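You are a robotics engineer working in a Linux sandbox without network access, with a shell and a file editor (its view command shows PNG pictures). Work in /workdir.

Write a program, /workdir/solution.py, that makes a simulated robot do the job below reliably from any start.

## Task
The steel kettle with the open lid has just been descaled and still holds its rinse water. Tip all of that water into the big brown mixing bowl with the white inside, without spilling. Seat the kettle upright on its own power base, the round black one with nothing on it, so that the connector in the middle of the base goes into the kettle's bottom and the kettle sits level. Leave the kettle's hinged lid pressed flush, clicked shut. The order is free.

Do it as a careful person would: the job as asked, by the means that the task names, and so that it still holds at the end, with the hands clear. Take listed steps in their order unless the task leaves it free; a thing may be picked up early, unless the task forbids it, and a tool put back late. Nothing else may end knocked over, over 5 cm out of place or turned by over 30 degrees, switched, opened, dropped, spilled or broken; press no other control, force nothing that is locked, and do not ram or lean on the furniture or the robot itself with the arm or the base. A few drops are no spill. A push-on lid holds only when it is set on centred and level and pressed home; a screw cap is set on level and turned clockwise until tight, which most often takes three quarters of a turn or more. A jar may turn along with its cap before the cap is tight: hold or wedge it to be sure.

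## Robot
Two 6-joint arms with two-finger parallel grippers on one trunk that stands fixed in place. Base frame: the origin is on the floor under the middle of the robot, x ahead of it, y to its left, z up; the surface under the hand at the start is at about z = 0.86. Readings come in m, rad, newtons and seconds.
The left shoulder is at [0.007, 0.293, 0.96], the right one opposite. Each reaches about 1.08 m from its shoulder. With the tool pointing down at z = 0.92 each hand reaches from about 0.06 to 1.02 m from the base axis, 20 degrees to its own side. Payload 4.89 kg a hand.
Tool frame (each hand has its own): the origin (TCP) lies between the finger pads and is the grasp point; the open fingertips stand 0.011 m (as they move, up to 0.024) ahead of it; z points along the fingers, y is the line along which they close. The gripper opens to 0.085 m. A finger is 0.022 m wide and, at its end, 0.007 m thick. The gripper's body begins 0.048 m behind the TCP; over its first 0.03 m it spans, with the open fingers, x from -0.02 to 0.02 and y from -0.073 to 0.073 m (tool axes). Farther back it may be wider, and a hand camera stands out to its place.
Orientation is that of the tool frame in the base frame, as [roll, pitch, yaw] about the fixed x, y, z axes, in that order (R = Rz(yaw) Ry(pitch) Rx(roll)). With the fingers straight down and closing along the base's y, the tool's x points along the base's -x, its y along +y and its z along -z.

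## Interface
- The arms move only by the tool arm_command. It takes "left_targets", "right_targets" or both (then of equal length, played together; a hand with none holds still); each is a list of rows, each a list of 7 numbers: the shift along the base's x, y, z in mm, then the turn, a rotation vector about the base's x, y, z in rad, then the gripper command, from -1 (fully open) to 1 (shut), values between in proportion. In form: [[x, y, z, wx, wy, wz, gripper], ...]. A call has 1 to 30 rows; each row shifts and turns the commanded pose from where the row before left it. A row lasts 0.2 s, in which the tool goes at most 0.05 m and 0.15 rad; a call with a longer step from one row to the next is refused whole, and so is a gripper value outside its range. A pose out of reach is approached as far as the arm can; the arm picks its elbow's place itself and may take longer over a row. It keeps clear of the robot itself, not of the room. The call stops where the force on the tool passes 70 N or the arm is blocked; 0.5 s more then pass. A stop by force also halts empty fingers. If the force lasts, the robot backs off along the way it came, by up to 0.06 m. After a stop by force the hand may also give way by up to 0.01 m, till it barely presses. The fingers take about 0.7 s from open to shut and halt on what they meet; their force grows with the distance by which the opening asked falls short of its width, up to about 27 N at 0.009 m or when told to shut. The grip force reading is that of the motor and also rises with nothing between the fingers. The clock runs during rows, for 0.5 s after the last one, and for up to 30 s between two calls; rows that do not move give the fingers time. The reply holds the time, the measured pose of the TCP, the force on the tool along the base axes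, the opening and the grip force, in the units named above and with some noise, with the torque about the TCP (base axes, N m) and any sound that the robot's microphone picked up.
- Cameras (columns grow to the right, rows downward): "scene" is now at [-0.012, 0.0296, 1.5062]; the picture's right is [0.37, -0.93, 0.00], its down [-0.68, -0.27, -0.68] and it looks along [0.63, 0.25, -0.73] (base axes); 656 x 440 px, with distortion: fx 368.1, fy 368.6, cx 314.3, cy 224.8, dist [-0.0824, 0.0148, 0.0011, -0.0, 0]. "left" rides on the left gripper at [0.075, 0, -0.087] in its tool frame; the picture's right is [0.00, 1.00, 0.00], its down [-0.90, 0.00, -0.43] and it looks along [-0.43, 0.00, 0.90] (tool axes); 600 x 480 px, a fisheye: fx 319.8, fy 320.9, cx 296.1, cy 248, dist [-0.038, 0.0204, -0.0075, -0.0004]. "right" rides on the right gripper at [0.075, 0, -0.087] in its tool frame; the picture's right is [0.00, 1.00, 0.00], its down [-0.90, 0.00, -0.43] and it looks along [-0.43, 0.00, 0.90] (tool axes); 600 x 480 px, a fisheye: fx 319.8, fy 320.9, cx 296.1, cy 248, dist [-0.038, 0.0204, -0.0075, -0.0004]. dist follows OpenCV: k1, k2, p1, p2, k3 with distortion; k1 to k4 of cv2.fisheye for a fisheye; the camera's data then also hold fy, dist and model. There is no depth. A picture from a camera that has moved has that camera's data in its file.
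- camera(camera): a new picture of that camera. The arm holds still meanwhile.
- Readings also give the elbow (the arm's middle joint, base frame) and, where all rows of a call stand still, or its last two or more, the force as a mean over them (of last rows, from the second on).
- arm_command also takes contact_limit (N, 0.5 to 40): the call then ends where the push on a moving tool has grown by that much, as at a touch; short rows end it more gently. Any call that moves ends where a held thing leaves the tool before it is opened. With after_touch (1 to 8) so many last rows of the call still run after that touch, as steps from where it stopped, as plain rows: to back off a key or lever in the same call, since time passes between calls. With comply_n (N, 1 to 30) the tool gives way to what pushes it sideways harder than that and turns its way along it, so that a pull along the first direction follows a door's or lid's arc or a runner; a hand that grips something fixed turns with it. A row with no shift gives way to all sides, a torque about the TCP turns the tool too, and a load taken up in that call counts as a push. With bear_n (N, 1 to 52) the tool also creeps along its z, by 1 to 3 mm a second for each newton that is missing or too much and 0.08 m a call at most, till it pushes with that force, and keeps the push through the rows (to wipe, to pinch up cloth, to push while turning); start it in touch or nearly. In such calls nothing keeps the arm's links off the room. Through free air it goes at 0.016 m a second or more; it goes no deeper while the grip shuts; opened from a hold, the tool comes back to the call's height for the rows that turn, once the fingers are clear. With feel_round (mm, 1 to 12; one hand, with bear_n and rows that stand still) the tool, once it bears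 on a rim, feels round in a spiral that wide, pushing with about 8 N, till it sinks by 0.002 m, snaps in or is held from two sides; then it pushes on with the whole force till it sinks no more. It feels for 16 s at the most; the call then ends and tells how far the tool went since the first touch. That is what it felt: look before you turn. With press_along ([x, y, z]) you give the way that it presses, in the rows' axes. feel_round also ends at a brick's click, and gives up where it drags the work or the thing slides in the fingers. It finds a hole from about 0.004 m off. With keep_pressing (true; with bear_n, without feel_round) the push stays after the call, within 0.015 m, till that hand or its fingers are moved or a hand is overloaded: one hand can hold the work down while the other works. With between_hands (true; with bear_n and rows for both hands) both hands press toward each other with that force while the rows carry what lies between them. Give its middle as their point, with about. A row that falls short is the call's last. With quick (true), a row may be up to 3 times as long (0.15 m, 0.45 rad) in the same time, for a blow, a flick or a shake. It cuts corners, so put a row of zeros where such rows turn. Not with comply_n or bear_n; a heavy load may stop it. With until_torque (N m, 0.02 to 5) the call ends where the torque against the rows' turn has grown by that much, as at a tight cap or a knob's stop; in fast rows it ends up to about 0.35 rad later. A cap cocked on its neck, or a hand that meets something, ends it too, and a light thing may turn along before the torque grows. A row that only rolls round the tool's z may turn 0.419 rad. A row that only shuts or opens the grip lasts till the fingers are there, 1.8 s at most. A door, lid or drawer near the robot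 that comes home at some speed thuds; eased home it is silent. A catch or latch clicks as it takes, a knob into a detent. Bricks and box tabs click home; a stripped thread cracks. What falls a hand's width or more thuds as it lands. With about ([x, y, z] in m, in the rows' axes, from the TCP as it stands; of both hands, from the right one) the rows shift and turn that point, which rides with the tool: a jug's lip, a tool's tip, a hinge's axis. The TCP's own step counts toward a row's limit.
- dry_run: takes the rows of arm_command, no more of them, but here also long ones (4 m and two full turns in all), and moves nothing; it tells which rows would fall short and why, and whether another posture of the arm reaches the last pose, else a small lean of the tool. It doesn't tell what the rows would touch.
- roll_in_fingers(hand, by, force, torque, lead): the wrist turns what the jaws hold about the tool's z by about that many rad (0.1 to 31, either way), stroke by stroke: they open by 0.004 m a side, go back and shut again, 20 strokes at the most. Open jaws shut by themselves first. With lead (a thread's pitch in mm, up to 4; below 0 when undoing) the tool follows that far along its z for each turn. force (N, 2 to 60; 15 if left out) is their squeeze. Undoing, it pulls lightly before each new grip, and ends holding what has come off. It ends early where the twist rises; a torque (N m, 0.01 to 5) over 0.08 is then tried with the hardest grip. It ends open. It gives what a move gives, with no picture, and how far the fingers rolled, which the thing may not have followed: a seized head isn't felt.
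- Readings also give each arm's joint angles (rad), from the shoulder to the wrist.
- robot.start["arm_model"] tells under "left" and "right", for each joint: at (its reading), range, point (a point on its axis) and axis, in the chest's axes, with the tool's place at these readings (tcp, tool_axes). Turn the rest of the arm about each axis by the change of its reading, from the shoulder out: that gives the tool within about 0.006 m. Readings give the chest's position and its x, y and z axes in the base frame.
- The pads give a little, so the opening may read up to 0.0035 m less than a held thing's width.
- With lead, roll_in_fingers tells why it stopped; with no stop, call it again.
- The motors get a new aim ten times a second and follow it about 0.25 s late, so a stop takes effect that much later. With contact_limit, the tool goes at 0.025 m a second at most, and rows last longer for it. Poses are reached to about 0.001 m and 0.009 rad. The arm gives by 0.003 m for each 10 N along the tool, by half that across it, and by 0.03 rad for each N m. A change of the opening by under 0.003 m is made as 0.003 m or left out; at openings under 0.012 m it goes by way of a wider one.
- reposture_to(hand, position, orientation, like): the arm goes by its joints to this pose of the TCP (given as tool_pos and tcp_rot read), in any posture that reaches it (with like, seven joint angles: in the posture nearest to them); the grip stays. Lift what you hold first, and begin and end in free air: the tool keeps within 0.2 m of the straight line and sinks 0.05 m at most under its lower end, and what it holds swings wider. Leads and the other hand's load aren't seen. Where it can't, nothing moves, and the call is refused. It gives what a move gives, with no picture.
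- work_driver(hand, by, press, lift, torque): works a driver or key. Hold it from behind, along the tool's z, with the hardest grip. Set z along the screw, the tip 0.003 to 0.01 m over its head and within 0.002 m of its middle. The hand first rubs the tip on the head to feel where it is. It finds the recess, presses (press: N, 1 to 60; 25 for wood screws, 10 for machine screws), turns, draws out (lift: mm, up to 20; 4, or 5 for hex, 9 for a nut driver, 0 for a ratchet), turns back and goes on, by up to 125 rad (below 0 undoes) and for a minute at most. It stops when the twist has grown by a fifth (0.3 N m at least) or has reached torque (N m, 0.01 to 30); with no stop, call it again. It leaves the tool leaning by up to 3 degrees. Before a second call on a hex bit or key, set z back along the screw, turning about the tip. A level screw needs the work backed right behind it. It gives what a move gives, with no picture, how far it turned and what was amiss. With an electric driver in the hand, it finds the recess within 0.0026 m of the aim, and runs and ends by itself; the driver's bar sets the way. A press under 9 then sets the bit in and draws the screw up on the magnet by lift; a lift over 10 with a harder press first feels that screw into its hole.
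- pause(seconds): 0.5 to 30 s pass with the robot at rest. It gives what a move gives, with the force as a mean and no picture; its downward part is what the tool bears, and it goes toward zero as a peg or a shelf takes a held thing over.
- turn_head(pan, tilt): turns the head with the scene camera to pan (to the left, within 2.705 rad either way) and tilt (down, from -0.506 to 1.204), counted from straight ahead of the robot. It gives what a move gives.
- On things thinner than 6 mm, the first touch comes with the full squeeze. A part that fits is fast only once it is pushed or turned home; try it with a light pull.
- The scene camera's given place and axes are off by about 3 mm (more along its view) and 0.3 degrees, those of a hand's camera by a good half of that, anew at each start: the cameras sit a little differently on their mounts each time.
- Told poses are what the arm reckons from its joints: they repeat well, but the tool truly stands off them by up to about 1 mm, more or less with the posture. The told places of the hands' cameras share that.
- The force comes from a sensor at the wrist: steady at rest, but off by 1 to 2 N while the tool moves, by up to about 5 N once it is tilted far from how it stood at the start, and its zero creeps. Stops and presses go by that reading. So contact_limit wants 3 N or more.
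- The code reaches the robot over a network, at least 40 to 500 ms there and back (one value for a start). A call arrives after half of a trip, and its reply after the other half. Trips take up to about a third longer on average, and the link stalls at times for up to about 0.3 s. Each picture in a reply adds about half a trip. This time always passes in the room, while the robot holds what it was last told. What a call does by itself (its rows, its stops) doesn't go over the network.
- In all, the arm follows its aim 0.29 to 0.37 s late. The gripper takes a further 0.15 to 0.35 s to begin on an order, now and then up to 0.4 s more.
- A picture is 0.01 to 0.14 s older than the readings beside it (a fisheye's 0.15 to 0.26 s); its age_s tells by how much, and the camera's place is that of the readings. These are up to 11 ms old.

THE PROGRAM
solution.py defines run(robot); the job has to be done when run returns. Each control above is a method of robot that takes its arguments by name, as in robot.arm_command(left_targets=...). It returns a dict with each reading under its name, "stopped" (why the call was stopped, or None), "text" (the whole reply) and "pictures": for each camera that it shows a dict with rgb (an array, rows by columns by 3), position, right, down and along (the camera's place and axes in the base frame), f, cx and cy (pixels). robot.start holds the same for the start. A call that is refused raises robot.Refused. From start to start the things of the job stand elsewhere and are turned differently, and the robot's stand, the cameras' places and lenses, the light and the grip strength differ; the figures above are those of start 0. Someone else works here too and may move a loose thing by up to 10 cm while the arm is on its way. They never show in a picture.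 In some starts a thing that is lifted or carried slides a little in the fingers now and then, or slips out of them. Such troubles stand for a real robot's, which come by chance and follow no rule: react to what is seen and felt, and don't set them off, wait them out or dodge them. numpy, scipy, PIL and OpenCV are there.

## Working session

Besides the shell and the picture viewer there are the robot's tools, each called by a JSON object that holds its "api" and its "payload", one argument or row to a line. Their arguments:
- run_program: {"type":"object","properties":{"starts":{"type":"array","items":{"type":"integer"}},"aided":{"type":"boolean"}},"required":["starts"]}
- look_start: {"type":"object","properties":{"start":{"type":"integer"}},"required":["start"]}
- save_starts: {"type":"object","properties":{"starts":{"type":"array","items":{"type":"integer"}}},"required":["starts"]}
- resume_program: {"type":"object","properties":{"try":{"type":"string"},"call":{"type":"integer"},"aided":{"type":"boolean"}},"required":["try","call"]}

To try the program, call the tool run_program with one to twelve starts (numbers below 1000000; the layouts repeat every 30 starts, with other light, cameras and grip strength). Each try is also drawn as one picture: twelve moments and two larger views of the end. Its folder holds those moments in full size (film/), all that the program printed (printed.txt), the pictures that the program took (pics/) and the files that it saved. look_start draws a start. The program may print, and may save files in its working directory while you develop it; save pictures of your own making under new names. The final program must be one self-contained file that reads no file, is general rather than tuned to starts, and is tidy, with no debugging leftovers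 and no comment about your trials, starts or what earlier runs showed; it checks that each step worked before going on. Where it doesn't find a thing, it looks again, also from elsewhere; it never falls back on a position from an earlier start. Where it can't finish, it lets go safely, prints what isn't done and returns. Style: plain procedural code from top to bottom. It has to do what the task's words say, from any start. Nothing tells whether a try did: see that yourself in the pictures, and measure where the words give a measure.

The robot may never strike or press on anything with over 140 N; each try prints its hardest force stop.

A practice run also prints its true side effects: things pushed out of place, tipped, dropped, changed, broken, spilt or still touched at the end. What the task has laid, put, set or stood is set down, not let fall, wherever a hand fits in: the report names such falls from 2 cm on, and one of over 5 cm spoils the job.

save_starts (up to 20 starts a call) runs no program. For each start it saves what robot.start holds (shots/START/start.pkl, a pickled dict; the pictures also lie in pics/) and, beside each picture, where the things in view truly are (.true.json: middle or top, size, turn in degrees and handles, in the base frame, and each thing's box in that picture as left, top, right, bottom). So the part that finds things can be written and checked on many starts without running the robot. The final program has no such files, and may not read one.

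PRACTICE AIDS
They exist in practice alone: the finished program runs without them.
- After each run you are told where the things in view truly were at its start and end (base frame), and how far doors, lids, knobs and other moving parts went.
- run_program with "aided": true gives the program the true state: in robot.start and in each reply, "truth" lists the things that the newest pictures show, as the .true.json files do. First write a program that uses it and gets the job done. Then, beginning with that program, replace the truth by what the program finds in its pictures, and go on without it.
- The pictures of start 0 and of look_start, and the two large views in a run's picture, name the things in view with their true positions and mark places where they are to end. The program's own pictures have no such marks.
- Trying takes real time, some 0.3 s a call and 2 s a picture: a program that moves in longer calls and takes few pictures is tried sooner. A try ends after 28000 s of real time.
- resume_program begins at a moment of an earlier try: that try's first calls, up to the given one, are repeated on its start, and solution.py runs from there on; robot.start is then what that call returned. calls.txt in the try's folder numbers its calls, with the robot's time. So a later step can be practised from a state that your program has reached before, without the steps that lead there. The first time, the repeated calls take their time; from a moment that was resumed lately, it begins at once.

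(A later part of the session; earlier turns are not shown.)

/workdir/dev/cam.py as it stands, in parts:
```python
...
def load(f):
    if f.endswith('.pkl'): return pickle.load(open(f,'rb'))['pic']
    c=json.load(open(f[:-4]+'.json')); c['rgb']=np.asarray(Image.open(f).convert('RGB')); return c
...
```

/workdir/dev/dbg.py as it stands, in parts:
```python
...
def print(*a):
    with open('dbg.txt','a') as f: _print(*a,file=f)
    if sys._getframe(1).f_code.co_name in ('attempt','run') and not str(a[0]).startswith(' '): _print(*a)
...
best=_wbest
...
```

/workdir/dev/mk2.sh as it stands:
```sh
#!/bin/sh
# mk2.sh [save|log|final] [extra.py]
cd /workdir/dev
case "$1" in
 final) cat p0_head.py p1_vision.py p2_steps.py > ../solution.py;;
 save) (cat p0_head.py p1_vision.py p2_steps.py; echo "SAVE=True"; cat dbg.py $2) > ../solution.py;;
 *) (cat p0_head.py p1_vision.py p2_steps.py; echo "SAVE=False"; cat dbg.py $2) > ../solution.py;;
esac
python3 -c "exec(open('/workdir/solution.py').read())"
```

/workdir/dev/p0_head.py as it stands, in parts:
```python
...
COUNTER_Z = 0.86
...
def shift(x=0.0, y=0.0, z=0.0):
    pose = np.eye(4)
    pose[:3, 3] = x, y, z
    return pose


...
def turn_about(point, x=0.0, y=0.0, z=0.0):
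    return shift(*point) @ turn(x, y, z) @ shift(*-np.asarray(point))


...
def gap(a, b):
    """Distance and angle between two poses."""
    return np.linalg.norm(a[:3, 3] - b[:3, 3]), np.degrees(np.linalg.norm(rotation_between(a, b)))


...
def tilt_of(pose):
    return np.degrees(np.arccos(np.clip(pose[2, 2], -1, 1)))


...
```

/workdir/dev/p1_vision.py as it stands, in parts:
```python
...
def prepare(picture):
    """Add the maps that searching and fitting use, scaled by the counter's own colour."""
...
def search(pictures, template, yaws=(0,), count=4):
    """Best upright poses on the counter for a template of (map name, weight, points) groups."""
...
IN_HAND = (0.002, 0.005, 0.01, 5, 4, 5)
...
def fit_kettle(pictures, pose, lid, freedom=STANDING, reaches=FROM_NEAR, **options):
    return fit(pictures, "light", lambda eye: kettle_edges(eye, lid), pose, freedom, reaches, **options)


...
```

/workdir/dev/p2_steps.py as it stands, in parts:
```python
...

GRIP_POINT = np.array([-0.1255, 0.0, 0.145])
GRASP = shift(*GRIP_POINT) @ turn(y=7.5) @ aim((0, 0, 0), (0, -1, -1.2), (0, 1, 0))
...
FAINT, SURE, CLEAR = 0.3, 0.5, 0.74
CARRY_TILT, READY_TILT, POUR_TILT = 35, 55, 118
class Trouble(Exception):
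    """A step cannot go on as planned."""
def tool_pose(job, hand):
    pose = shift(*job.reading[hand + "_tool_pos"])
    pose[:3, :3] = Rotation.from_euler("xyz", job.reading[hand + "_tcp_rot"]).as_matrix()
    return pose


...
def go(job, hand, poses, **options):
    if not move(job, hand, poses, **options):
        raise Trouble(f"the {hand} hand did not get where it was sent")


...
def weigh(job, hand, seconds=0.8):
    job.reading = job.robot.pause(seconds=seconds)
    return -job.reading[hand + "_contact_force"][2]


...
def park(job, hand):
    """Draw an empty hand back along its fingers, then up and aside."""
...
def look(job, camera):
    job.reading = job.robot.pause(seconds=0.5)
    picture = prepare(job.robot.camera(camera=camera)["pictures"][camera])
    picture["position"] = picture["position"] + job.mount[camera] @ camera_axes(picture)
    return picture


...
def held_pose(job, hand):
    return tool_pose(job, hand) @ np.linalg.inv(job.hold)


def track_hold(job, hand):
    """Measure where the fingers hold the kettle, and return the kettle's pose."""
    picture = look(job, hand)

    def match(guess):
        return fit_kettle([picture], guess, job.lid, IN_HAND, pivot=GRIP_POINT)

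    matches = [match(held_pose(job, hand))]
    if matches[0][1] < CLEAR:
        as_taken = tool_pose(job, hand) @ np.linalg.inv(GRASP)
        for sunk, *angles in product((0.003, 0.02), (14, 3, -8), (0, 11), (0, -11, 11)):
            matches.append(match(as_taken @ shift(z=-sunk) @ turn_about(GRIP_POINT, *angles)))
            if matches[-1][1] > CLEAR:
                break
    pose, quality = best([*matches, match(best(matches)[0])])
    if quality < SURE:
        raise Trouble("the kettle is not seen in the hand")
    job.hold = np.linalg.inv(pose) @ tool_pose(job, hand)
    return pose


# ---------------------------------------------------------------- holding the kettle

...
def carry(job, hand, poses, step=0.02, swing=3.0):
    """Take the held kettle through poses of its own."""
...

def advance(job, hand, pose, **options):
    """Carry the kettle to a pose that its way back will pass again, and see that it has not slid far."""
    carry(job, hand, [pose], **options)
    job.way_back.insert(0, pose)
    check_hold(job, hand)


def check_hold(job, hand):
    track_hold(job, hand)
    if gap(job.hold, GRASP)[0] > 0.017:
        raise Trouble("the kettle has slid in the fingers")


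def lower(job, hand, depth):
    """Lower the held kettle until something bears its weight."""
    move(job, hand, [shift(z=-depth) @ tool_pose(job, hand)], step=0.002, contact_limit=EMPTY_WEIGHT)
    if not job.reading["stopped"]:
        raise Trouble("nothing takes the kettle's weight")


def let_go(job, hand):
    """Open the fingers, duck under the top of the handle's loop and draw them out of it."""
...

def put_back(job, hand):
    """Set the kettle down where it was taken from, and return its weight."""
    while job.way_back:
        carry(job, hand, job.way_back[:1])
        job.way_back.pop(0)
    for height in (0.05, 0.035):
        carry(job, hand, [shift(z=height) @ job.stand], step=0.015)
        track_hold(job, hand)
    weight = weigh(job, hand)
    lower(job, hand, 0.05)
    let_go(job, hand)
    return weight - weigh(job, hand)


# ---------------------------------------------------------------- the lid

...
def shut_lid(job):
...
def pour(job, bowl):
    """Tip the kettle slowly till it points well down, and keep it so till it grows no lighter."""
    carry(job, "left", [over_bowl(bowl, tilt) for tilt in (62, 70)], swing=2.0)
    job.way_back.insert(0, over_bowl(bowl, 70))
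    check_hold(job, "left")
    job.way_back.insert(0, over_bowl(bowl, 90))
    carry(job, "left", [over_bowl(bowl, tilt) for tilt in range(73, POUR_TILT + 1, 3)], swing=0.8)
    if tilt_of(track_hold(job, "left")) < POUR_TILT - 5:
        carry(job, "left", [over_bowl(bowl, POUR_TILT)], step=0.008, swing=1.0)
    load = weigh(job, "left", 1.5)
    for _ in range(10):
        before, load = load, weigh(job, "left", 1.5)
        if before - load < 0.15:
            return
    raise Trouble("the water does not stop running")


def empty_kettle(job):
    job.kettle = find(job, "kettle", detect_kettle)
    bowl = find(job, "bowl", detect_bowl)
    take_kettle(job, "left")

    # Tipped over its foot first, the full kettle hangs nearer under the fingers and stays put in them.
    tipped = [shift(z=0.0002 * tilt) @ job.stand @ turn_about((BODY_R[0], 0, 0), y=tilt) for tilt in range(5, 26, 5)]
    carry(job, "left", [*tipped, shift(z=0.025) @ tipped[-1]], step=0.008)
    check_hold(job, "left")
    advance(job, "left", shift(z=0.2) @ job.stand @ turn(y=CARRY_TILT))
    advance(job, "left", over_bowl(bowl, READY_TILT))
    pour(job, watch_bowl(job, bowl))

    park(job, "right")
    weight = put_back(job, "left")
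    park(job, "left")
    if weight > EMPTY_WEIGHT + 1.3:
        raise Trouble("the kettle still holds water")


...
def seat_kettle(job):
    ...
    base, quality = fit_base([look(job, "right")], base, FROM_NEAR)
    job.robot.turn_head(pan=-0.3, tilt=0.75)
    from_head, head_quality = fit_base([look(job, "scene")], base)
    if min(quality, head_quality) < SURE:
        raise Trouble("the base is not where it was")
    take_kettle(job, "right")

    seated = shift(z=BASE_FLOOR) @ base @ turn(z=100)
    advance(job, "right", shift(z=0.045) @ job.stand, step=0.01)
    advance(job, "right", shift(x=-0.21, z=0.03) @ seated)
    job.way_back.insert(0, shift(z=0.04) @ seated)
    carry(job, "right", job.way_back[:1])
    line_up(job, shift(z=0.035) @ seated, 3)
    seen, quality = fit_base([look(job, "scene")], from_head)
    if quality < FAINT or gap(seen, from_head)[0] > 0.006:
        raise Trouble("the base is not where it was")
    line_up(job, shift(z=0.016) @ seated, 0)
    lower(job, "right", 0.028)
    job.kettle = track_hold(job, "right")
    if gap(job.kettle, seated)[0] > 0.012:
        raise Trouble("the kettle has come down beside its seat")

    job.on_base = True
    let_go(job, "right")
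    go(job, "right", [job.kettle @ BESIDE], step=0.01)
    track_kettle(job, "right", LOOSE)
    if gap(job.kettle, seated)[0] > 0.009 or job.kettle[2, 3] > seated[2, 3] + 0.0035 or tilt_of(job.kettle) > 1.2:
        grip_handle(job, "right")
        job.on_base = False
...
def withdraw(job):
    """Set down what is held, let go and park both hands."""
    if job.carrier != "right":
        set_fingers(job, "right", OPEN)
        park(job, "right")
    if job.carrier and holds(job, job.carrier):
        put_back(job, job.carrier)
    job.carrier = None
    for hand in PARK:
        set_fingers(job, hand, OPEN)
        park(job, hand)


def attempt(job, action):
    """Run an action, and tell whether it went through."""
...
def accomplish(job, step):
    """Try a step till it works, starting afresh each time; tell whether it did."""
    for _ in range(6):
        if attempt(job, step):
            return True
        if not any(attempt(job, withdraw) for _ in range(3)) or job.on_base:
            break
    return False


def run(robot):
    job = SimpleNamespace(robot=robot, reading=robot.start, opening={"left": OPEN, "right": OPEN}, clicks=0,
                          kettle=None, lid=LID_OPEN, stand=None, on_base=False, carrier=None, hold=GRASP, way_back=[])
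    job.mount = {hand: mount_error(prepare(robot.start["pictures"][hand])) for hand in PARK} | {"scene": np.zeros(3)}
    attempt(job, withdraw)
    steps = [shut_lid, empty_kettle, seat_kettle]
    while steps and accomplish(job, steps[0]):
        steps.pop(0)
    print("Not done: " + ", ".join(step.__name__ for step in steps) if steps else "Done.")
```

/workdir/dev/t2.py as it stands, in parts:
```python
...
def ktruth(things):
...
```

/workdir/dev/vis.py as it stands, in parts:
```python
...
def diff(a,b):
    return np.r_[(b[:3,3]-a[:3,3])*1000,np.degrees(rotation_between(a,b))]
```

View /tmp/a.png

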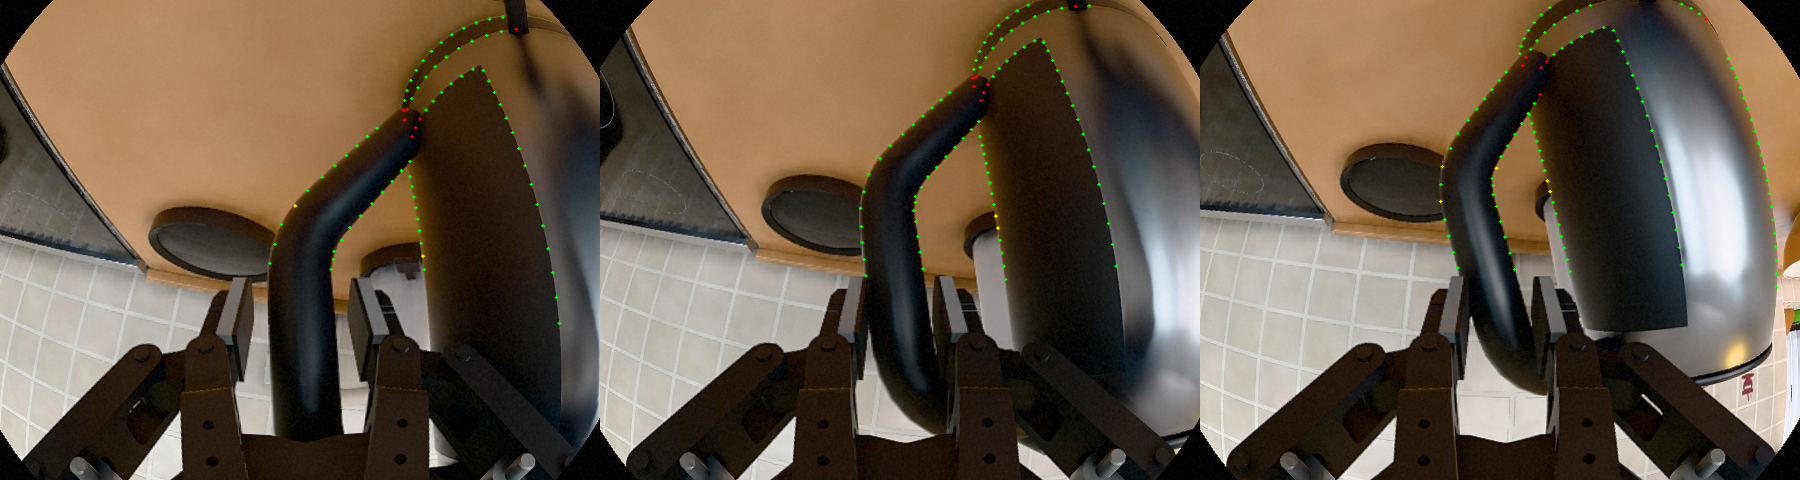

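```bash
cd /workdir/dev; cat > h2.py <<'E'
from t2 import *
exec(open('p2_steps.py').read())
from multiprocessing import Pool
def track(picture,held,pivot,grid):
    def match(guess): return fit_kettle([picture], guess, 0.0, IN_HAND, pivot=pivot)
    matches=[]
    for sunk,*angles in grid:
        matches.append(match(held@shift(y=-0.3*sunk,z=-sunk)@turn_about(pivot,*angles)))
        if matches[-1][1]>CLEAR: break
    return best([*matches,match(best(matches)[0])]),len(matches)
G={'a':list(product((0,0.015,0.03),(0,11,-11),(0,11),(0,-11,11))),
   'b':list(product((0,0.022),(0,11,-11),(0,11),(0,-11,11)))}
def one(f):
    d=pickle.load(open(f,'rb'))
    if not d['who'].startswith('track_hold'): return
    K,lid,T=ktruth(d['T'].values())
    if K is None: return
    pic=prepare(d['pic']); tool=tool_pose(SimpleNamespace(reading=d['r']),d['cam'])
    out=[]
    for g in G:
      for prior in (d['hold'],GRASP):
        (P,q),n=track(pic,tool@np.linalg.inv(prior),prior[:3,3],G[g]); e=diff(np.eye(4),np.linalg.inv(K)@P)
        out.append((round(abs(e[:3]).max(),1),round(abs(e[3:]).max(),1),round(q,2),n))
    return f[14:],out
if __name__=='__main__':
    fs=sorted(glob.glob('/workdir/runs/01[56]_*/snap*.pkl'))
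    R=[r for r in Pool(8).map(one,fs) if r]
    print(len(R))
    for f,o in R:
        if any(a>4 or b>1.5 or q<0.6 or n>1 for a,b,q,n in o): print(f,[tuple(map(float,x)) for x in o])
E
nproc; OMP_NUM_THREADS=1 python3 h2.py
```

```text
2
217
015_start15/snap10_left.pkl [(1.1, 0.4, 0.88, 19.0), (1.1, 0.4, 0.88, 19.0), (1.1, 0.4, 0.88, 19.0), (1.1, 0.4, 0.88, 19.0)]
015_start15/snap11_left.pkl [(1.3, 0.0, 0.89, 1.0), (1.3, 0.0, 0.89, 19.0), (1.3, 0.0, 0.89, 1.0), (1.3, 0.0, 0.89, 19.0)]
015_start15/snap12_left.pkl [(1.2, 0.2, 0.9, 1.0), (1.2, 0.3, 0.9, 21.0), (1.2, 0.2, 0.9, 1.0), (1.2, 0.3, 0.9, 19.0)]
015_start15/snap23_left.pkl [(1.6, 0.5, 0.87, 1.0), (1.6, 0.5, 0.87, 8.0), (1.6, 0.5, 0.87, 1.0), (1.6, 0.5, 0.87, 8.0)]
015_start15/snap32_left.pkl [(1.1, 0.3, 0.72, 54.0), (1.0, 0.3, 0.71, 54.0), (1.1, 0.3, 0.72, 36.0), (1.0, 0.3, 0.71, 36.0)]
015_start15/snap49_right.pkl [(0.9, 0.5, 0.74, 13.0), (1.1, 0.2, 0.73, 54.0), (0.9, 0.5, 0.74, 13.0), (1.1, 0.2, 0.73, 36.0)]
015_start15/snap50_right.pkl [(1.1, 1.0, 0.73, 54.0), (0.9, 0.9, 0.72, 54.0), (1.1, 1.0, 0.73, 36.0), (0.9, 0.9, 0.72, 36.0)]
015_start19/snap25_right.pkl [(1.4, 0.6, 0.89, 4.0), (1.4, 0.6, 0.89, 4.0), (1.4, 0.6, 0.89, 4.0), (1.4, 0.6, 0.89, 4.0)]
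015_start19/snap26_right.pkl [(1.0, 0.2, 0.81, 1.0), (1.0, 0.2, 0.82, 4.0), (1.0, 0.2, 0.81, 1.0), (1.0, 0.2, 0.82, 4.0)]
015_start19/snap27_right.pkl [(0.8, 0.4, 0.87, 1.0), (0.9, 0.4, 0.87, 4.0), (0.8, 0.4, 0.87, 1.0), (0.9, 0.4, 0.87, 4.0)]
015_start19/snap28_right.pkl [(0.5, 0.7, 0.89, 1.0), (0.5, 0.7, 0.89, 4.0), (0.5, 0.7, 0.89, 1.0), (0.5, 0.7, 0.89, 4.0)]
015_start19/snap29_right.pkl [(0.6, 0.4, 0.89, 1.0), (0.6, 0.4, 0.89, 4.0), (0.6, 0.4, 0.89, 1.0), (0.6, 0.4, 0.89, 4.0)]
015_start19/snap31_right.pkl [(0.3, 0.6, 0.86, 1.0), (0.3, 0.6, 0.86, 4.0), (0.3, 0.6, 0.86, 1.0), (0.3, 0.6, 0.86, 4.0)]
015_start19/snap32_right.pkl [(1.3, 0.4, 0.82, 1.0), (1.4, 0.3, 0.82, 10.0), (1.3, 0.4, 0.82, 1.0), (1.4, 0.3, 0.82, 10.0)]
015_start4/snap15_left.pkl [(1.0, 0.3, 0.92, 1.0), (1.0, 0.3, 0.92, 2.0), (1.0, 0.3, 0.92, 1.0), (1.0, 0.3, 0.92, 2.0)]
015_start5/snap15_left.pkl [(2.1, 0.6, 0.9, 1.0), (2.1, 0.6, 0.9, 2.0), (2.1, 0.6, 0.9, 1.0), (2.1, 0.6, 0.9, 2.0)]
015_start5/snap16_left.pkl [(2.1, 0.5, 0.86, 3.0), (2.1, 0.5, 0.86, 1.0), (2.1, 0.5, 0.86, 3.0), (2.1, 0.5, 0.86, 1.0)]
015_start5/snap17_left.pkl [(1.8, 0.2, 0.86, 1.0), (1.8, 0.2, 0.86, 4.0), (1.8, 0.2, 0.86, 1.0), (1.8, 0.2, 0.86, 4.0)]
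015_start5/snap26_right.pkl [(1.7, 0.5, 0.79, 1.0), (1.6, 0.6, 0.79, 3.0), (1.7, 0.5, 0.79, 1.0), (1.6, 0.6, 0.79, 3.0)]
015_start5/snap27_right.pkl [(1.5, 0.4, 0.87, 1.0), (1.4, 0.4, 0.87, 3.0), (1.5, 0.4, 0.87, 1.0), (1.4, 0.4, 0.87, 3.0)]
015_start5/snap28_right.pkl [(0.7, 0.6, 0.86, 1.0), (0.7, 0.6, 0.86, 4.0), (0.7, 0.6, 0.86, 1.0), (0.7, 0.6, 0.86, 4.0)]
015_start5/snap30_right.pkl [(1.1, 0.6, 0.83, 1.0), (1.1, 0.6, 0.83, 4.0), (1.1, 0.6, 0.83, 1.0), (1.1, 0.6, 0.83, 4.0)]
015_start5/snap31_right.pkl [(1.0, 0.5, 0.78, 1.0), (1.0, 0.5, 0.78, 3.0), (1.0, 0.5, 0.78, 1.0), (1.0, 0.5, 0.78, 3.0)]
016_start10/snap12_left.pkl [(1.6, 0.1, 0.86, 2.0), (1.5, 0.1, 0.86, 1.0), (1.6, 0.1, 0.86, 2.0), (1.5, 0.1, 0.86, 1.0)]
016_start10/snap15_left.pkl [(2.2, 0.2, 0.91, 1.0), (2.1, 0.3, 0.91, 2.0), (2.2, 0.2, 0.91, 1.0), (2.1, 0.3, 0.91, 2.0)]
016_start10/snap16_left.pkl [(3.0, 0.7, 0.89, 4.0), (3.0, 0.7, 0.89, 3.0), (3.0, 0.7, 0.89, 4.0), (3.0, 0.7, 0.89, 3.0)]
016_start10/snap17_left.pkl [(2.6, 0.8, 0.87, 3.0), (2.6, 0.8, 0.87, 4.0), (2.6, 0.8, 0.87, 3.0), (2.6, 0.8, 0.87, 4.0)]
016_start10/snap25_right.pkl [(1.5, 0.5, 0.9, 5.0), (1.5, 0.5, 0.9, 5.0), (1.5, 0.5, 0.9, 5.0), (1.5, 0.5, 0.9, 5.0)]
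016_start10/snap26_right.pkl [(0.9, 0.3, 0.91, 4.0), (30.0, 13.8, 0.32, 54.0), (0.9, 0.3, 0.91, 4.0), (30.0, 13.8, 0.32, 36.0)]
016_start10/snap27_right.pkl [(1.3, 0.8, 0.9, 4.0), (30.0, 14.0, 0.34, 54.0), (1.3, 0.8, 0.9, 4.0), (29.3, 6.7, 0.32, 36.0)]
016_start10/snap28_right.pkl [(0.9, 0.5, 0.89, 4.0), (78.2, 23.8, 0.22, 54.0), (0.9, 0.5, 0.89, 4.0), (78.2, 23.8, 0.22, 36.0)]
016_start11/snap30_right.pkl [(2.3, 0.4, 0.71, 54.0), (2.2, 0.5, 0.75, 7.0), (2.3, 0.4, 0.71, 36.0), (2.2, 0.5, 0.75, 7.0)]
016_start12/snap30_right.pkl [(1.5, 0.8, 0.73, 54.0), (1.6, 0.7, 0.72, 54.0), (1.6, 0.8, 0.73, 36.0), (1.7, 0.7, 0.73, 36.0)]
016_start13/snap14_left.pkl [(2.1, 0.4, 0.73, 54.0), (2.1, 0.3, 0.73, 54.0), (2.0, 0.3, 0.73, 36.0), (2.1, 0.3, 0.73, 36.0)]
016_start16/snap14_left.pkl [(2.2, 0.4, 0.74, 54.0), (2.2, 0.4, 0.76, 19.0), (2.1, 0.4, 0.73, 36.0), (2.2, 0.4, 0.76, 19.0)]
016_start16/snap15_left.pkl [(1.7, 0.7, 0.89, 1.0), (1.7, 0.7, 0.89, 3.0), (1.7, 0.7, 0.89, 1.0), (1.7, 0.7, 0.89, 3.0)]
016_start17/snap25_right.pkl [(1.1, 0.4, 0.88, 4.0), (1.1, 0.4, 0.88, 4.0), (1.1, 0.4, 0.88, 4.0), (1.1, 0.4, 0.88, 4.0)]
016_start17/snap26_right.pkl [(1.7, 0.6, 0.88, 1.0), (1.7, 0.6, 0.88, 4.0), (1.7, 0.6, 0.88, 1.0), (1.7, 0.6, 0.88, 4.0)]
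016_start17/snap27_right.pkl [(1.9, 0.7, 0.87, 1.0), (1.9, 0.7, 0.87, 4.0), (1.9, 0.7, 0.87, 1.0), (1.9, 0.7, 0.87, 4.0)]
016_start17/snap37_right.pkl [(0.7, 0.4, 0.9, 1.0), (0.7, 0.4, 0.9, 3.0), (0.7, 0.4, 0.9, 1.0), (0.7, 0.4, 0.9, 3.0)]
016_start17/snap38_right.pkl [(1.0, 0.3, 0.91, 1.0), (1.0, 0.3, 0.91, 7.0), (1.0, 0.3, 0.91, 1.0), (1.0, 0.3, 0.91, 7.0)]
016_start17/snap39_right.pkl [(0.8, 0.2, 0.91, 1.0), (0.8, 0.1, 0.91, 3.0), (0.8, 0.2, 0.91, 1.0), (0.8, 0.1, 0.91, 3.0)]
016_start17/snap41_right.pkl [(1.1, 0.2, 0.86, 1.0), (1.1, 0.2, 0.86, 3.0), (1.1, 0.2, 0.86, 1.0), (1.1, 0.2, 0.86, 3.0)]
016_start17/snap42_right.pkl [(1.1, 0.1, 0.87, 1.0), (1.1, 0.1, 0.87, 3.0), (1.1, 0.1, 0.87, 1.0), (1.1, 0.1, 0.87, 3.0)]
016_start17/snap43_right.pkl [(1.1, 0.4, 0.8, 1.0), (1.1, 0.4, 0.8, 3.0), (1.1, 0.4, 0.8, 1.0), (1.1, 0.4, 0.8, 3.0)]
016_start18/snap14_left.pkl [(2.2, 0.6, 0.72, 54.0), (2.0, 0.6, 0.73, 54.0), (2.0, 0.6, 0.72, 36.0), (2.0, 0.5, 0.72, 36.0)]
016_start18/snap32_right.pkl [(1.1, 0.3, 0.73, 54.0), (1.1, 0.3, 0.72, 54.0), (1.1, 0.3, 0.73, 36.0), (1.2, 0.2, 0.72, 36.0)]
016_start2/snap29_right.pkl [(2.2, 0.7, 0.73, 54.0), (2.2, 0.7, 0.73, 54.0), (2.2, 0.7, 0.73, 36.0), (2.2, 0.7, 0.73, 36.0)]
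016_start2/snap30_right.pkl [(2.7, 1.0, 0.73, 54.0), (2.7, 1.0, 0.73, 54.0), (2.8, 1.1, 0.73, 36.0), (2.8, 1.0, 0.73, 36.0)]
016_start7/snap17_left.pkl [(1.5, 0.6, 0.88, 1.0), (1.5, 0.6, 0.88, 9.0), (1.5, 0.6, 0.88, 1.0), (1.5, 0.6, 0.88, 9.0)]
016_start8/snap16_left.pkl [(1.6, 0.3, 0.89, 3.0), (1.6, 0.3, 0.89, 1.0), (1.6, 0.3, 0.89, 3.0), (1.6, 0.3, 0.89, 1.0)]
016_start8/snap17_left.pkl [(1.7, 0.5, 0.87, 1.0), (1.7, 0.5, 0.87, 5.0), (1.7, 0.5, 0.87, 1.0), (1.7, 0.5, 0.87, 5.0)]
016_start8/snap37_right.pkl [(0.7, 0.4, 0.88, 1.0), (0.7, 0.4, 0.88, 19.0), (0.7, 0.4, 0.88, 1.0), (0.7, 0.4, 0.88, 19.0)]
016_start8/snap38_right.pkl [(1.1, 0.3, 0.85, 1.0), (1.1, 0.3, 0.85, 19.0), (1.1, 0.3, 0.85, 1.0), (1.1, 0.3, 0.85, 19.0)]
016_start8/snap40_right.pkl [(1.0, 0.3, 0.79, 1.0), (1.0, 0.3, 0.79, 19.0), (1.0, 0.3, 0.79, 1.0), (1.0, 0.3, 0.79, 19.0)]
016_start8/snap41_right.pkl [(0.5, 0.8, 0.77, 1.0), (0.5, 0.7, 0.77, 7.0), (0.5, 0.8, 0.77, 1.0), (0.5, 0.7, 0.77, 7.0)]
```

```bash
cd /workdir/dev; cp p2_steps.py p2_v2.py; python3 - <<'E'
s=open('p2_steps.py').read()
def rep(a,b):
    global s
    assert s.count(a)==1,(s.count(a),a)
    s=s.replace(a,b)
rep("GRIP_POINT = np.array([-0.1255, 0.0, 0.145])","GRIP_POINT = np.array([-0.1265, 0.0, 0.139])")
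a=s.index("def track_hold"); b=s.index("# ---------------------------------------------------------------- holding the kettle")
s=s[:a]+'''def track_hold(job, hand):
    """Measure where the fingers hold the kettle, which may have sunk and swung; tell whether it was seen."""
    picture, pivot = look(job, hand), job.hold[:3, 3]

    def match(guess):
        return fit_kettle([picture], guess, job.lid, IN_HAND, pivot=pivot)

    matches = []
    for sunk, *angles in product((0, 0.022), (0, 11, -11), (0, 11), (0, -11, 11)):
        matches.append(match(held_pose(job, hand) @ shift(y=-0.3 * sunk, z=-sunk) @ turn_about(pivot, *angles)))
        if matches[-1][1] > CLEAR:
            break
    pose, quality = best([*matches, match(best(matches)[0])])
    if quality > SURE:
        job.hold = np.linalg.inv(pose) @ tool_pose(job, hand)
    return quality > SURE


'''+s[b:]
a=s.index("def advance"); b=s.index("def lower")
s=s[:a]+'''def check_hold(job, hand, allowed=0.026):
    if not track_hold(job, hand):
        raise Trouble("the kettle is not seen in the hand")
    if gap(job.hold, GRASP)[0] > allowed:
        raise Trouble("the kettle has slid in the fingers")


def lift(job, hand, poses):
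    """Raise the kettle just off the counter, and go on only with a hold that has room to spare."""
    carry(job, hand, poses, step=0.008)
    check_hold(job, hand, 0.013)
    job.way_back = [shift(z=0.05) @ job.stand]


def advance(job, hand, pose):
    """Carry the kettle to a pose that its way back will pass again, and see that it is still well held."""
    carry(job, hand, [pose])
    job.way_back.insert(0, pose)
    check_hold(job, hand)


def retrace(job, hand):
    """Carry the kettle back till it hangs over the place that it was taken from."""
    while job.way_back:
        carry(job, hand, job.way_back[:1])
        job.way_back.pop(0)
    track_hold(job, hand)


'''+s[b:]
a=s.index("def put_back"); b=s.index("# ---------------------------------------------------------------- the lid")
s=s[:a]+'''def put_back(job, hand):
    """Set the kettle down on the place that it hangs over, and let go."""
    height = np.clip(held_pose(job, hand)[2, 3] - COUNTER_Z, 0.006, 0.018)
    carry(job, hand, [shift(z=height) @ job.stand], step=0.006, swing=2.0)
    lower(job, hand, 0.04)
    let_go(job, hand)


'''+s[b:]
rep('''    if tilt_of(track_hold(job, "left")) < POUR_TILT - 5:
''','''    track_hold(job, "left")
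    if tilt_of(held_pose(job, "left")) < POUR_TILT - 5:
''')
rep('''    carry(job, "left", [*tipped, shift(z=0.025) @ tipped[-1]], step=0.008)
    check_hold(job, "left")
''','''    lift(job, "left", [*tipped, shift(z=0.025) @ tipped[-1]])
''')
rep('''    weight = put_back(job, "left")
    park(job, "left")
''','''    retrace(job, "left")
    weight = weigh(job, "left")
    put_back(job, "left")
    weight -= weigh(job, "left")
    park(job, "left")
''')
rep('''    advance(job, "right", shift(z=0.045) @ job.stand, step=0.01)
''','''    lift(job, "right", [shift(z=0.045) @ job.stand])
''')
rep('''    job.kettle = track_hold(job, "right")
''','''    track_hold(job, "right")
    job.kettle = held_pose(job, "right")
''')
rep('''        put_back(job, job.carrier)
''','''        retrace(job, job.carrier)
        put_back(job, job.carrier)
''')
rep("for _ in range(6):\n        if attempt(job, step)","for _ in range(8):\n        if attempt(job, step)")
rep('''    steps = [shut_lid, empty_kettle, seat_kettle]
    while steps and accomplish(job, steps[0]):
        steps.pop(0)
    print("Not done: " + ", ".join(step.__name__ for step in steps) if steps else "Done.")
''','''    steps = [(shut_lid, "shutting the lid"), (empty_kettle, "emptying the kettle into the bowl"),
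             (seat_kettle, "seating the kettle on its base")]
    while steps and accomplish(job, steps[0][0]):
        steps.pop(0)
    print("Not done: " + ", ".join(name for _, name in steps) + "." if steps else "Done.")
''')
open('p2_steps.py','w').write(s)
E
./mk2.sh log; grep -n "advance(\|check_hold(\|track_hold(" p2_steps.py
```

```text
144:def track_hold(job, hand):
194:def check_hold(job, hand, allowed=0.026):
195:    if not track_hold(job, hand):
204:    check_hold(job, hand, 0.013)
208:def advance(job, hand, pose):
212:    check_hold(job, hand)
220:    track_hold(job, hand)
308:        advance(job, "left", over_bowl(bowl, READY_TILT))
316:    check_hold(job, "left")
319:    track_hold(job, "left")
338:    advance(job, "left", shift(z=0.2) @ job.stand @ turn(y=CARRY_TILT))
339:    advance(job, "left", over_bowl(bowl, READY_TILT))
359:        check_hold(job, "right")
379:    advance(job, "right", shift(x=-0.21, z=0.03) @ seated)
388:    track_hold(job, "right")
```

{"api": "run_program", "payload": {
  "starts": [10,15,8,17,5,19],
  "aided": true
}}

```text
start 10: the program ran to its end; ended at 285 s after 144 calls; force stops 0; side effects: none; picture: runs/017_start10/film.png
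truly, at the start (base frame, m): electric kettle middle [0.49, -0.033, 0.97], turned -90.0 degrees; mixing bowl middle [0.596, 0.545, 0.91], turned 80.0 degrees; kettle base top [0.76, -0.225, 0.877], turned -90.0 degrees; kettle lid middle [0.491, -0.054, 1.138], turned to 81.8 degrees (shut 0.0, open 82.0); kettle switch middle [0.392, -0.057, 0.882], turned to 0.0 degrees (shut 0.0, open 14.0)
truly, at the end (base frame, m): electric kettle middle [0.767, -0.254, 0.986], turned -79.0 degrees; mixing bowl middle [0.596, 0.545, 0.91], turned 80.0 degrees; kettle base top [0.76, -0.225, 0.877], turned -90.0 degrees; kettle lid middle [0.762, -0.226, 1.095], turned to -0.0 degrees (shut 0.0, open 82.0)
truly, parts that move: kettle lid turns from 0 (shut) to 82 (open) degrees: 81.8 at the start, -0 to 81.8 on the way, -0 at the end; kettle switch turns from 0 (shut) to 14 (open) degrees: 0 at the start, 0 to 0 on the way, 0 at the end; coffee pot switch turns from 0 (shut) to 14 (open) degrees: -0 at the start, -0 to -0 on the way, -0 at the end; jam cupboard door turns from 0 (shut) to 100 (open) degrees: 0 at the start, 0 to 0 on the way, 0 at the end; top stack drawer slides from 0 (shut) to 351 (open) mm: 0 at the start, 0 to 0 on the way, 0 at the end; cup cupboard door turns from 0 (shut) to 100 (open) degrees: 0 at the start, 0 to 0 on the way, 0 at the end; front left hob knob turns from 0 (shut) to 160 (open) degrees: 0 at the start, 0 to 0 on the way, 0 at the end; back left hob knob turns from 0 (shut) to 160 (open) degrees: 0 at the start, 0 to 0 on the way, 0 at the end
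Done.

start 15: the program ran to its end; ended at 284 s after 138 calls; force stops 0; side effects: none; picture: runs/017_start15/film.png
truly, at the start (base frame, m): electric kettle middle [0.44, -0.133, 0.97], turned -90.0 degrees; mixing bowl middle [0.476, 0.345, 0.91], turned 83.0 degrees; kettle base top [0.71, -0.325, 0.877], turned -90.0 degrees; kettle lid middle [0.441, -0.154, 1.138], turned to 81.8 degrees (shut 0.0, open 82.0); kettle switch middle [0.342, -0.157, 0.882], turned to 0.0 degrees (shut 0.0, open 14.0); coffee pot switch middle [0.608, -0.112, 0.898], turned to -0.0 degrees (shut 0.0, open 14.0)
truly, at the end (base frame, m): electric kettle middle [0.714, -0.354, 0.986], turned -82.0 degrees; mixing bowl middle [0.476, 0.345, 0.91], turned 83.0 degrees; kettle base top [0.71, -0.325, 0.877], turned -90.0 degrees; kettle lid middle [0.71, -0.325, 1.095], turned to -0.0 degrees (shut 0.0, open 82.0)
truly, parts that move: kettle lid turns from 0 (shut) to 82 (open) degrees: 81.8 at the start, -0 to 81.8 on the way, -0 at the end; kettle switch turns from 0 (shut) to 14 (open) degrees: 0 at the start, 0 to 0 on the way, 0 at the end; coffee pot switch turns from 0 (shut) to 14 (open) degrees: -0 at the start, -0 to -0 on the way, -0 at the end; jam cupboard door turns from 0 (shut) to 100 (open) degrees: 0 at the start, 0 to 0 on the way, 0 at the end; top stack drawer slides from 0 (shut) to 351 (open) mm: 0 at the start, 0 to 0 on the way, 0 at the end; front left hob knob turns from 0 (shut) to 160 (open) degrees: 0 at the start, 0 to 0 on the way, 0 at the end; back left hob knob turns from 0 (shut) to 160 (open) degrees: 0 at the start, 0 to 0 on the way, 0 at the end
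Done.

start 8: the program ran to its end; ended at 414 s after 182 calls; force stops 0; side effects: none; picture: runs/017_start8/film.png
truly, at the start (base frame, m): electric kettle middle [0.49, -0.132, 0.97], turned -90.0 degrees; mixing bowl middle [0.547, 0.283, 0.91], turned -83.0 degrees; kettle base top [0.76, -0.325, 0.877], turned -90.0 degrees; kettle lid middle [0.491, -0.154, 1.138], turned to 81.8 degrees (shut 0.0, open 82.0); kettle switch middle [0.392, -0.156, 0.882], turned to 0.0 degrees (shut 0.0, open 14.0)
truly, at the end (base frame, m): electric kettle middle [0.765, -0.357, 0.986], turned -80.0 degrees; mixing bowl middle [0.547, 0.283, 0.91], turned -83.0 degrees; kettle base top [0.76, -0.325, 0.877], turned -90.0 degrees; kettle lid middle [0.761, -0.328, 1.095], turned to -0.0 degrees (shut 0.0, open 82.0)
truly, parts that move: kettle lid turns from 0 (shut) to 82 (open) degrees: 81.8 at the start, 0 to 81.8 on the way, -0 at the end; kettle switch turns from 0 (shut) to 14 (open) degrees: 0 at the start, 0 to 0 on the way, 0 at the end; coffee pot switch turns from 0 (shut) to 14 (open) degrees: -0 at the start, -0 to -0 on the way, -0 at the end; jam cupboard door turns from 0 (shut) to 100 (open) degrees: 0 at the start, 0 to 0 on the way, 0 at the end; top stack drawer slides from 0 (shut) to 351 (open) mm: 0 at the start, 0 to 0 on the way, 0 at the end; front left hob knob turns from 0 (shut) to 160 (open) degrees: 0 at the start, 0 to 0 on the way, 0 at the end; back left hob knob turns from 0 (shut) to 160 (open) degrees: 0 at the start, 0 to 0 on the way, 0 at the end
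In seat_kettle: the kettle has slid in the fingers.
Done.

start 17: the program ran to its end; ended at 287 s after 136 calls; force stops 0; side effects: none; picture: runs/017_start17/film.png
truly, at the start (base frame, m): electric kettle middle [0.49, -0.083, 0.97], turned -90.0 degrees; mixing bowl middle [0.481, 0.36, 0.91], turned -30.0 degrees; kettle base top [0.76, -0.275, 0.877], turned -90.0 degrees; kettle lid middle [0.491, -0.104, 1.138], turned to 81.8 degrees (shut 0.0, open 82.0)
truly, at the end (base frame, m): electric kettle middle [0.762, -0.307, 0.986], turned -81.0 degrees; mixing bowl middle [0.481, 0.36, 0.91], turned -30.0 degrees; kettle base top [0.76, -0.275, 0.877], turned -90.0 degrees; kettle lid middle [0.758, -0.278, 1.095], turned to -0.0 degrees (shut 0.0, open 82.0)
truly, parts that move: kettle lid turns from 0 (shut) to 82 (open) degrees: 81.8 at the start, -0 to 81.8 on the way, -0 at the end; kettle switch turns from 0 (shut) to 14 (open) degrees: 0 at the start, 0 to 0 on the way, 0 at the end; coffee pot switch turns from 0 (shut) to 14 (open) degrees: -0 at the start, -0 to -0 on the way, -0 at the end; jam cupboard door turns from 0 (shut) to 100 (open) degrees: 0 at the start, 0 to 0 on the way, 0 at the end; top stack drawer slides from 0 (shut) to 351 (open) mm: 0 at the start, 0 to 0 on the way, 0 at the end; front left hob knob turns from 0 (shut) to 160 (open) degrees: 0 at the start, 0 to 0 on the way, 0 at the end; back left hob knob turns from 0 (shut) to 160 (open) degrees: 0 at the start, 0 to 0 on the way, 0 at the end
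Done.

start 5: the program ran to its end; ended at 293 s after 139 calls; force stops 0; side effects: none; picture: runs/017_start5/film.png
truly, at the start (base frame, m): electric kettle middle [0.54, -0.033, 0.97], turned -90.0 degrees; mixing bowl middle [0.543, 0.417, 0.91], turned 172.0 degrees; kettle base top [0.81, -0.225, 0.877], turned -90.0 degrees; kettle lid middle [0.541, -0.054, 1.138], turned to 81.8 degrees (shut 0.0, open 82.0); kettle switch middle [0.442, -0.057, 0.882], turned to 0.0 degrees (shut 0.0, open 14.0)
truly, at the end (base frame, m): electric kettle middle [0.815, -0.258, 0.986], turned -80.0 degrees; mixing bowl middle [0.543, 0.417, 0.91], turned 172.0 degrees; kettle base top [0.81, -0.225, 0.877], turned -90.0 degrees; kettle lid middle [0.81, -0.229, 1.095], turned to -0.0 degrees (shut 0.0, open 82.0)
truly, parts that move: kettle lid turns from 0 (shut) to 82 (open) degrees: 81.8 at the start, -0 to 81.8 on the way, -0 at the end; kettle switch turns from 0 (shut) to 14 (open) degrees: 0 at the start, 0 to 0 on the way, 0 at the end; jam cupboard door turns from 0 (shut) to 100 (open) degrees: 0 at the start, 0 to 0 on the way, 0 at the end; coffee pot switch turns from 0 (shut) to 14 (open) degrees: -0 at the start, -0 to -0 on the way, -0 at the end; top stack drawer slides from 0 (shut) to 351 (open) mm: 0 at the start, 0 to 0 on the way, 0 at the end; front left hob knob turns from 0 (shut) to 160 (open) degrees: 0 at the start, 0 to 0 on the way, 0 at the end; back left hob knob turns from 0 (shut) to 160 (open) degrees: 0 at the start, 0 to 0 on the way, 0 at the end
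Done.

start 19: the program ran to its end; ended at 276 s after 135 calls; force stops 0; side effects: none; picture: runs/017_start19/film.png
truly, at the start (base frame, m): electric kettle middle [0.44, -0.082, 0.97], turned -90.0 degrees; mixing bowl middle [0.452, 0.394, 0.91], turned -43.0 degrees; kettle base top [0.71, -0.275, 0.877], turned -90.0 degrees; kettle lid middle [0.441, -0.104, 1.138], turned to 81.8 degrees (shut 0.0, open 82.0); kettle switch middle [0.342, -0.106, 0.882], turned to 0.0 degrees (shut 0.0, open 14.0)
truly, at the end (base frame, m): electric kettle middle [0.714, -0.306, 0.986], turned -80.0 degrees; mixing bowl middle [0.452, 0.394, 0.91], turned -43.0 degrees; kettle base top [0.71, -0.275, 0.877], turned -90.0 degrees; kettle lid middle [0.71, -0.278, 1.095], turned to -0.0 degrees (shut 0.0, open 82.0)
truly, parts that move: kettle lid turns from 0 (shut) to 82 (open) degrees: 81.8 at the start, -0 to 81.8 on the way, -0 at the end; kettle switch turns from 0 (shut) to 14 (open) degrees: 0 at the start, 0 to 0 on the way, 0 at the end; coffee pot switch turns from 0 (shut) to 14 (open) degrees: -0 at the start, -0 to -0 on the way, -0 at the end; jam cupboard door turns from 0 (shut) to 100 (open) degrees: 0 at the start, 0 to 0 on the way, 0 at the end; top stack drawer slides from 0 (shut) to 351 (open) mm: 0 at the start, 0 to 0 on the way, 0 at the end; front left hob knob turns from 0 (shut) to 160 (open) degrees: 0 at the start, 0 to 0 on the way, 0 at the end; back left hob knob turns from 0 (shut) to 160 (open) degrees: 0 at the start, 0 to 0 on the way, 0 at the end
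Done.
```

```bash
cd /workdir; cat > dev/sm.py <<'E'
import sys,glob,re
for pat in sys.argv[1:]:
  for f in sorted(glob.glob(f'/workdir/runs/{pat}/dbg.txt')):
    out=[]; last=None; W=[]
    for l in open(f):
        m=re.search(r'hold (\w+) q ([\d.]+) slip \[(.*?)\].*tilt ([\d.]+).* o ([\d.]+) ([\d.]+)',l)
        if m:
            s=[float(x) for x in m[3].split()]
            if m[1]!=last: out.append(f'| {m[1][0].upper()} {float(m[6]):.0f}N'); last=m[1]
            out.append(f'{(s[0]**2+s[1]**2+s[2]**2)**.5:.0f}/{(s[3]**2+s[4]**2+s[5]**2)**.5:.0f}'+('?' if float(m[2])<0.6 else ''))
        elif l.startswith(('In ','Not','Done')): out.append('<<'+l.strip()+'>>'); last=None
        elif 'weigh' in l and 'pour' not in l: W.append(float(l.split()[1]))
        elif l.startswith('  [') and not re.search(r'<lower:|<shut_lid.*click',l): out.append('\n   '+l.strip()[:330]+'\n')
    print(f[14:-8],' '.join(out),'W',[round(a-b,1) for a,b in zip(W[::2],W[1::2])])
E
python3 dev/sm.py '016_*' '017_*'; sed -n '/find base/,/find kettle/p' runs/017_start8/dbg.txt | cut -c1-210 | head -16
```

```text
016_start10 | L 18N 2/4 2/3 3/3 3/4 4/7 9/6 10/9 | R 20N 31/8 <<In seat_kettle: the kettle has slid in the fingers.>> | R 20N 31/8? <<In withdraw: the kettle is not seen in the hand.>> | R 20N 31/8? <<In withdraw: the kettle is not seen in the hand.>> | R 19N 31/8? <<In withdraw: the kettle is not seen in the hand.>> <<Not done: seat_kettle>> W [8.3]
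016_start11 | L 30N 1/1 1/1 1/2 1/2 3/4 1/3 1/3 | R 30N 3/1 4/1 4/1 4/1 4/1 <<Done.>> W [8.8]
016_start12 | L 38N 1/2 7/3 6/3 7/3 7/4 13/10 13/10 | R 38N 1/1 1/1 2/1 2/1 2/1 <<Done.>> W [9.3]
016_start13 | L 26N 2/2 2/2 1/3 1/3 2/4 6/4 6/4 | R 26N 1/1 1/1 2/1 2/1 2/1 2/1 <<Done.>> W [8.3]
016_start14 | L 36N 1/2 1/2 2/2 2/3 2/3 1/3 2/3 | R 37N 2/1 2/2 3/2 3/2 3/2 3/2 2/2 <<Done.>> W [8.8]
016_start16 | L 29N 2/1 9/2 14/3 15/3 14/4 17/5 17/5 | R 30N 1/1 9/2 10/2 10/2 9/2 9/2 <<Done.>> W [7.8]
016_start17 | L 23N 2/1 2/1 1/2 1/2 2/3 4/3 4/3 | R 23N 23/3 <<In seat_kettle: the kettle has slid in the fingers.>> | R 24N 23/4 23/4 4/1 4/1 11/2 11/2 11/2 11/2 11/2 11/2 <<Done.>> W [8.4, 8.8]
016_start18 | L 45N 2/1 3/2 2/2 2/2 2/3 2/3 3/2 | R 44N 2/1 2/1 3/2 2/2 3/2 3/2 2/2 <<Done.>> W [8.4]
016_start2 | L 40N 1/2 2/2 2/2 1/3 2/3 2/3 2/3 | R 39N 1/2 2/2 1/2 1/2 1/2 <<Done.>> W [8.5]
016_start7 | L 36N 3/2 4/1 8/2 9/2 9/3 19/6 23/9 | R 36N 2/1 2/1 3/1 3/1 3/1 <<Done.>> W [9.5]
016_start8 | L 36N 2/1 7/2 5/2 7/3 6/4 20/10 20/10 | R 36N 18/4 <<In seat_kettle: the kettle has slid in the fingers.>> | R 36N 18/4 18/4 1/1 11/10 17/11 17/12 17/12 16/12 <<Done.>> W [8.8, 8.5]
017_start10 | L 18N 1/4 2/4 3/3 10/3 9/7 7/7 | R 19N 2/6 10/9 10/12 10/13 11/13 10/14 11/14 11/14 11/13 <<Done.>> W [8.5]
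017_start15 | L 39N 1/2 2/2 1/2 10/5 9/6 9/5 
   [79] t=187 play:449<move:464<go:471 left [0.3877, -0.2178, 1.0014] F [1.3, 1.7, -0.5] o 0.04  ['the left forearm leant on something, up to 8 N']
 | R 39N 2/1 2/2 8/2 8/2 8/2 8/2 8/2 <<Done.>> W [8.9]
017_start17 | L 24N 2/1 5/2 4/2 4/3 5/3 8/3 | R 24N 2/1 5/1 5/1 6/1 5/1 5/1 <<Done.>> W [9.0]
017_start19 | L 24N 2/1 2/1 4/2 4/2 4/5 5/4 
   [78] t=179 play:449<set_fingers:477<let_go:644 left [0.4439, -0.1738, 1.0003] F [-0.4, 1.0, -2.9] o 0.0405  ['the left forearm leant on something, up to 6 N']
 
   [79] t=181 play:449<move:464<go:471 left [0.3838, -0.1734, 0.9951] F [-0.2, 0.4, -3.1] o 0.0405  ['the left forearm leant on something, up to 9 N']
 | R 24N 2/1 2/1 2/1 2/1 2/1 2/1 <<Done.>> W [8.9]
017_start5 | L 20N 1/3 2/2 2/3 3/3 4/5 11/5 | R 18N 7/6 8/8 8/10 8/10 8/10 8/11 8/10 <<Done.>> W [7.5]
017_start8 | L 36N 2/1 5/2 7/3 9/3 4/4 15/5 | R 35N 1/1 23/6 27/6 <<In seat_kettle: the kettle has slid in the fingers.>> | R 35N 25/7 1/2 2/2 2/2 2/2 2/2 <<Done.>> W [8.5]
#18 [90] t=223 find base [ 762. -331.] yaw 0.0 q 0.82 true [0.76, -0.325, 0.877]
#19 [94] t=235 base fisheye [ 759.3 -325.3] q 0.97 true [0.76, -0.325, 0.871]
#20 [97] t=239 base radial [ 758.4 -329.8] q 0.84 true [0.76, -0.325, 0.871]
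#21 [101] t=248 kettle right q 0.86 moved [-1.2  3.3  0.3] err [-0.4 -1.3 -0.2 -0.1 -0.1  0.3] lid -0.0
#22 [104] t=253 kettle right q 0.87 moved [ 1.   0.1 -0.2] err [ 0.6 -1.3 -0.2 -0.1 -0.1  0.1] lid -0.0
#23 [107] t=259 kettle right q 0.87 moved [ 0.4  0.6 -0.1] err [ 0.3 -0.5 -0.1 -0.1 -0.1  0.2] lid -0.0
#24 [111] t=266 hold right q 0.87 slip [ 0.8 -0.2  0.7 -0.1 -0.5 -1.3] at [491.8 -95.8 907. ] tilt 1.3 err [ 1.  -1.1 -1.3 -0.4  0.  -0.5] o 0.0244 35.2 Fz -11.8
#25 [114] t=271 hold right q 0.84 slip [ 4.9  1.2 22.6  3.9 -1.2 -4.5] at [ 545.9 -328.2  884.8] tilt 4.2 err [ 1.7 -0.6 -0.7 -0.1 -0.3 -0.3] o 0.024 35.7 Fz -11.6
#26 [118] t=277 hold right q 0.87 slip [ 5.3  0.7 26.1  4.4 -1.4 -4.2] at [ 757.5 -324.8  909.2] tilt 0.5 err [ 1.5  0.1 -0.6  0.2 -0.4  0. ] o 0.024 35.4 Fz -10.6
In seat_kettle: the kettle has slid in the fingers.
    ^^^ [118] t=277
#27 [123] t=287 hold right q 0.88 slip [ 4.8  0.9 24.8  5.6 -0.9 -4.1] at [485.3 -99.6 909.8] tilt 1.2 err [ 2.1 -1.1 -0.8 -0.4 -0.2 -0.6] o 0.024 35.4 Fz -11.8
  [125] t=293 play:449<move:464<lower:636 right [0.4904, -0.2206, 1.0232] F [-0.3, -1.5, -9.4] o 0.024 stopped in row 14 (right hand): the force on the tool changed by as much as was asked; the commanded pose n
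#28 [135] t=320 find kettle [ 487. -102.] yaw 92.1 q 0.85 true [0.488, -0.13, 0.97]
#29 [138] t=324 find base [ 762. -331.] yaw 0.0 q 0.83 true [0.76, -0.325, 0.877]
#30 [142] t=336 base fisheye [ 759.7 -325.4] q 0.97 true [0.76, -0.325, 0.871]
```

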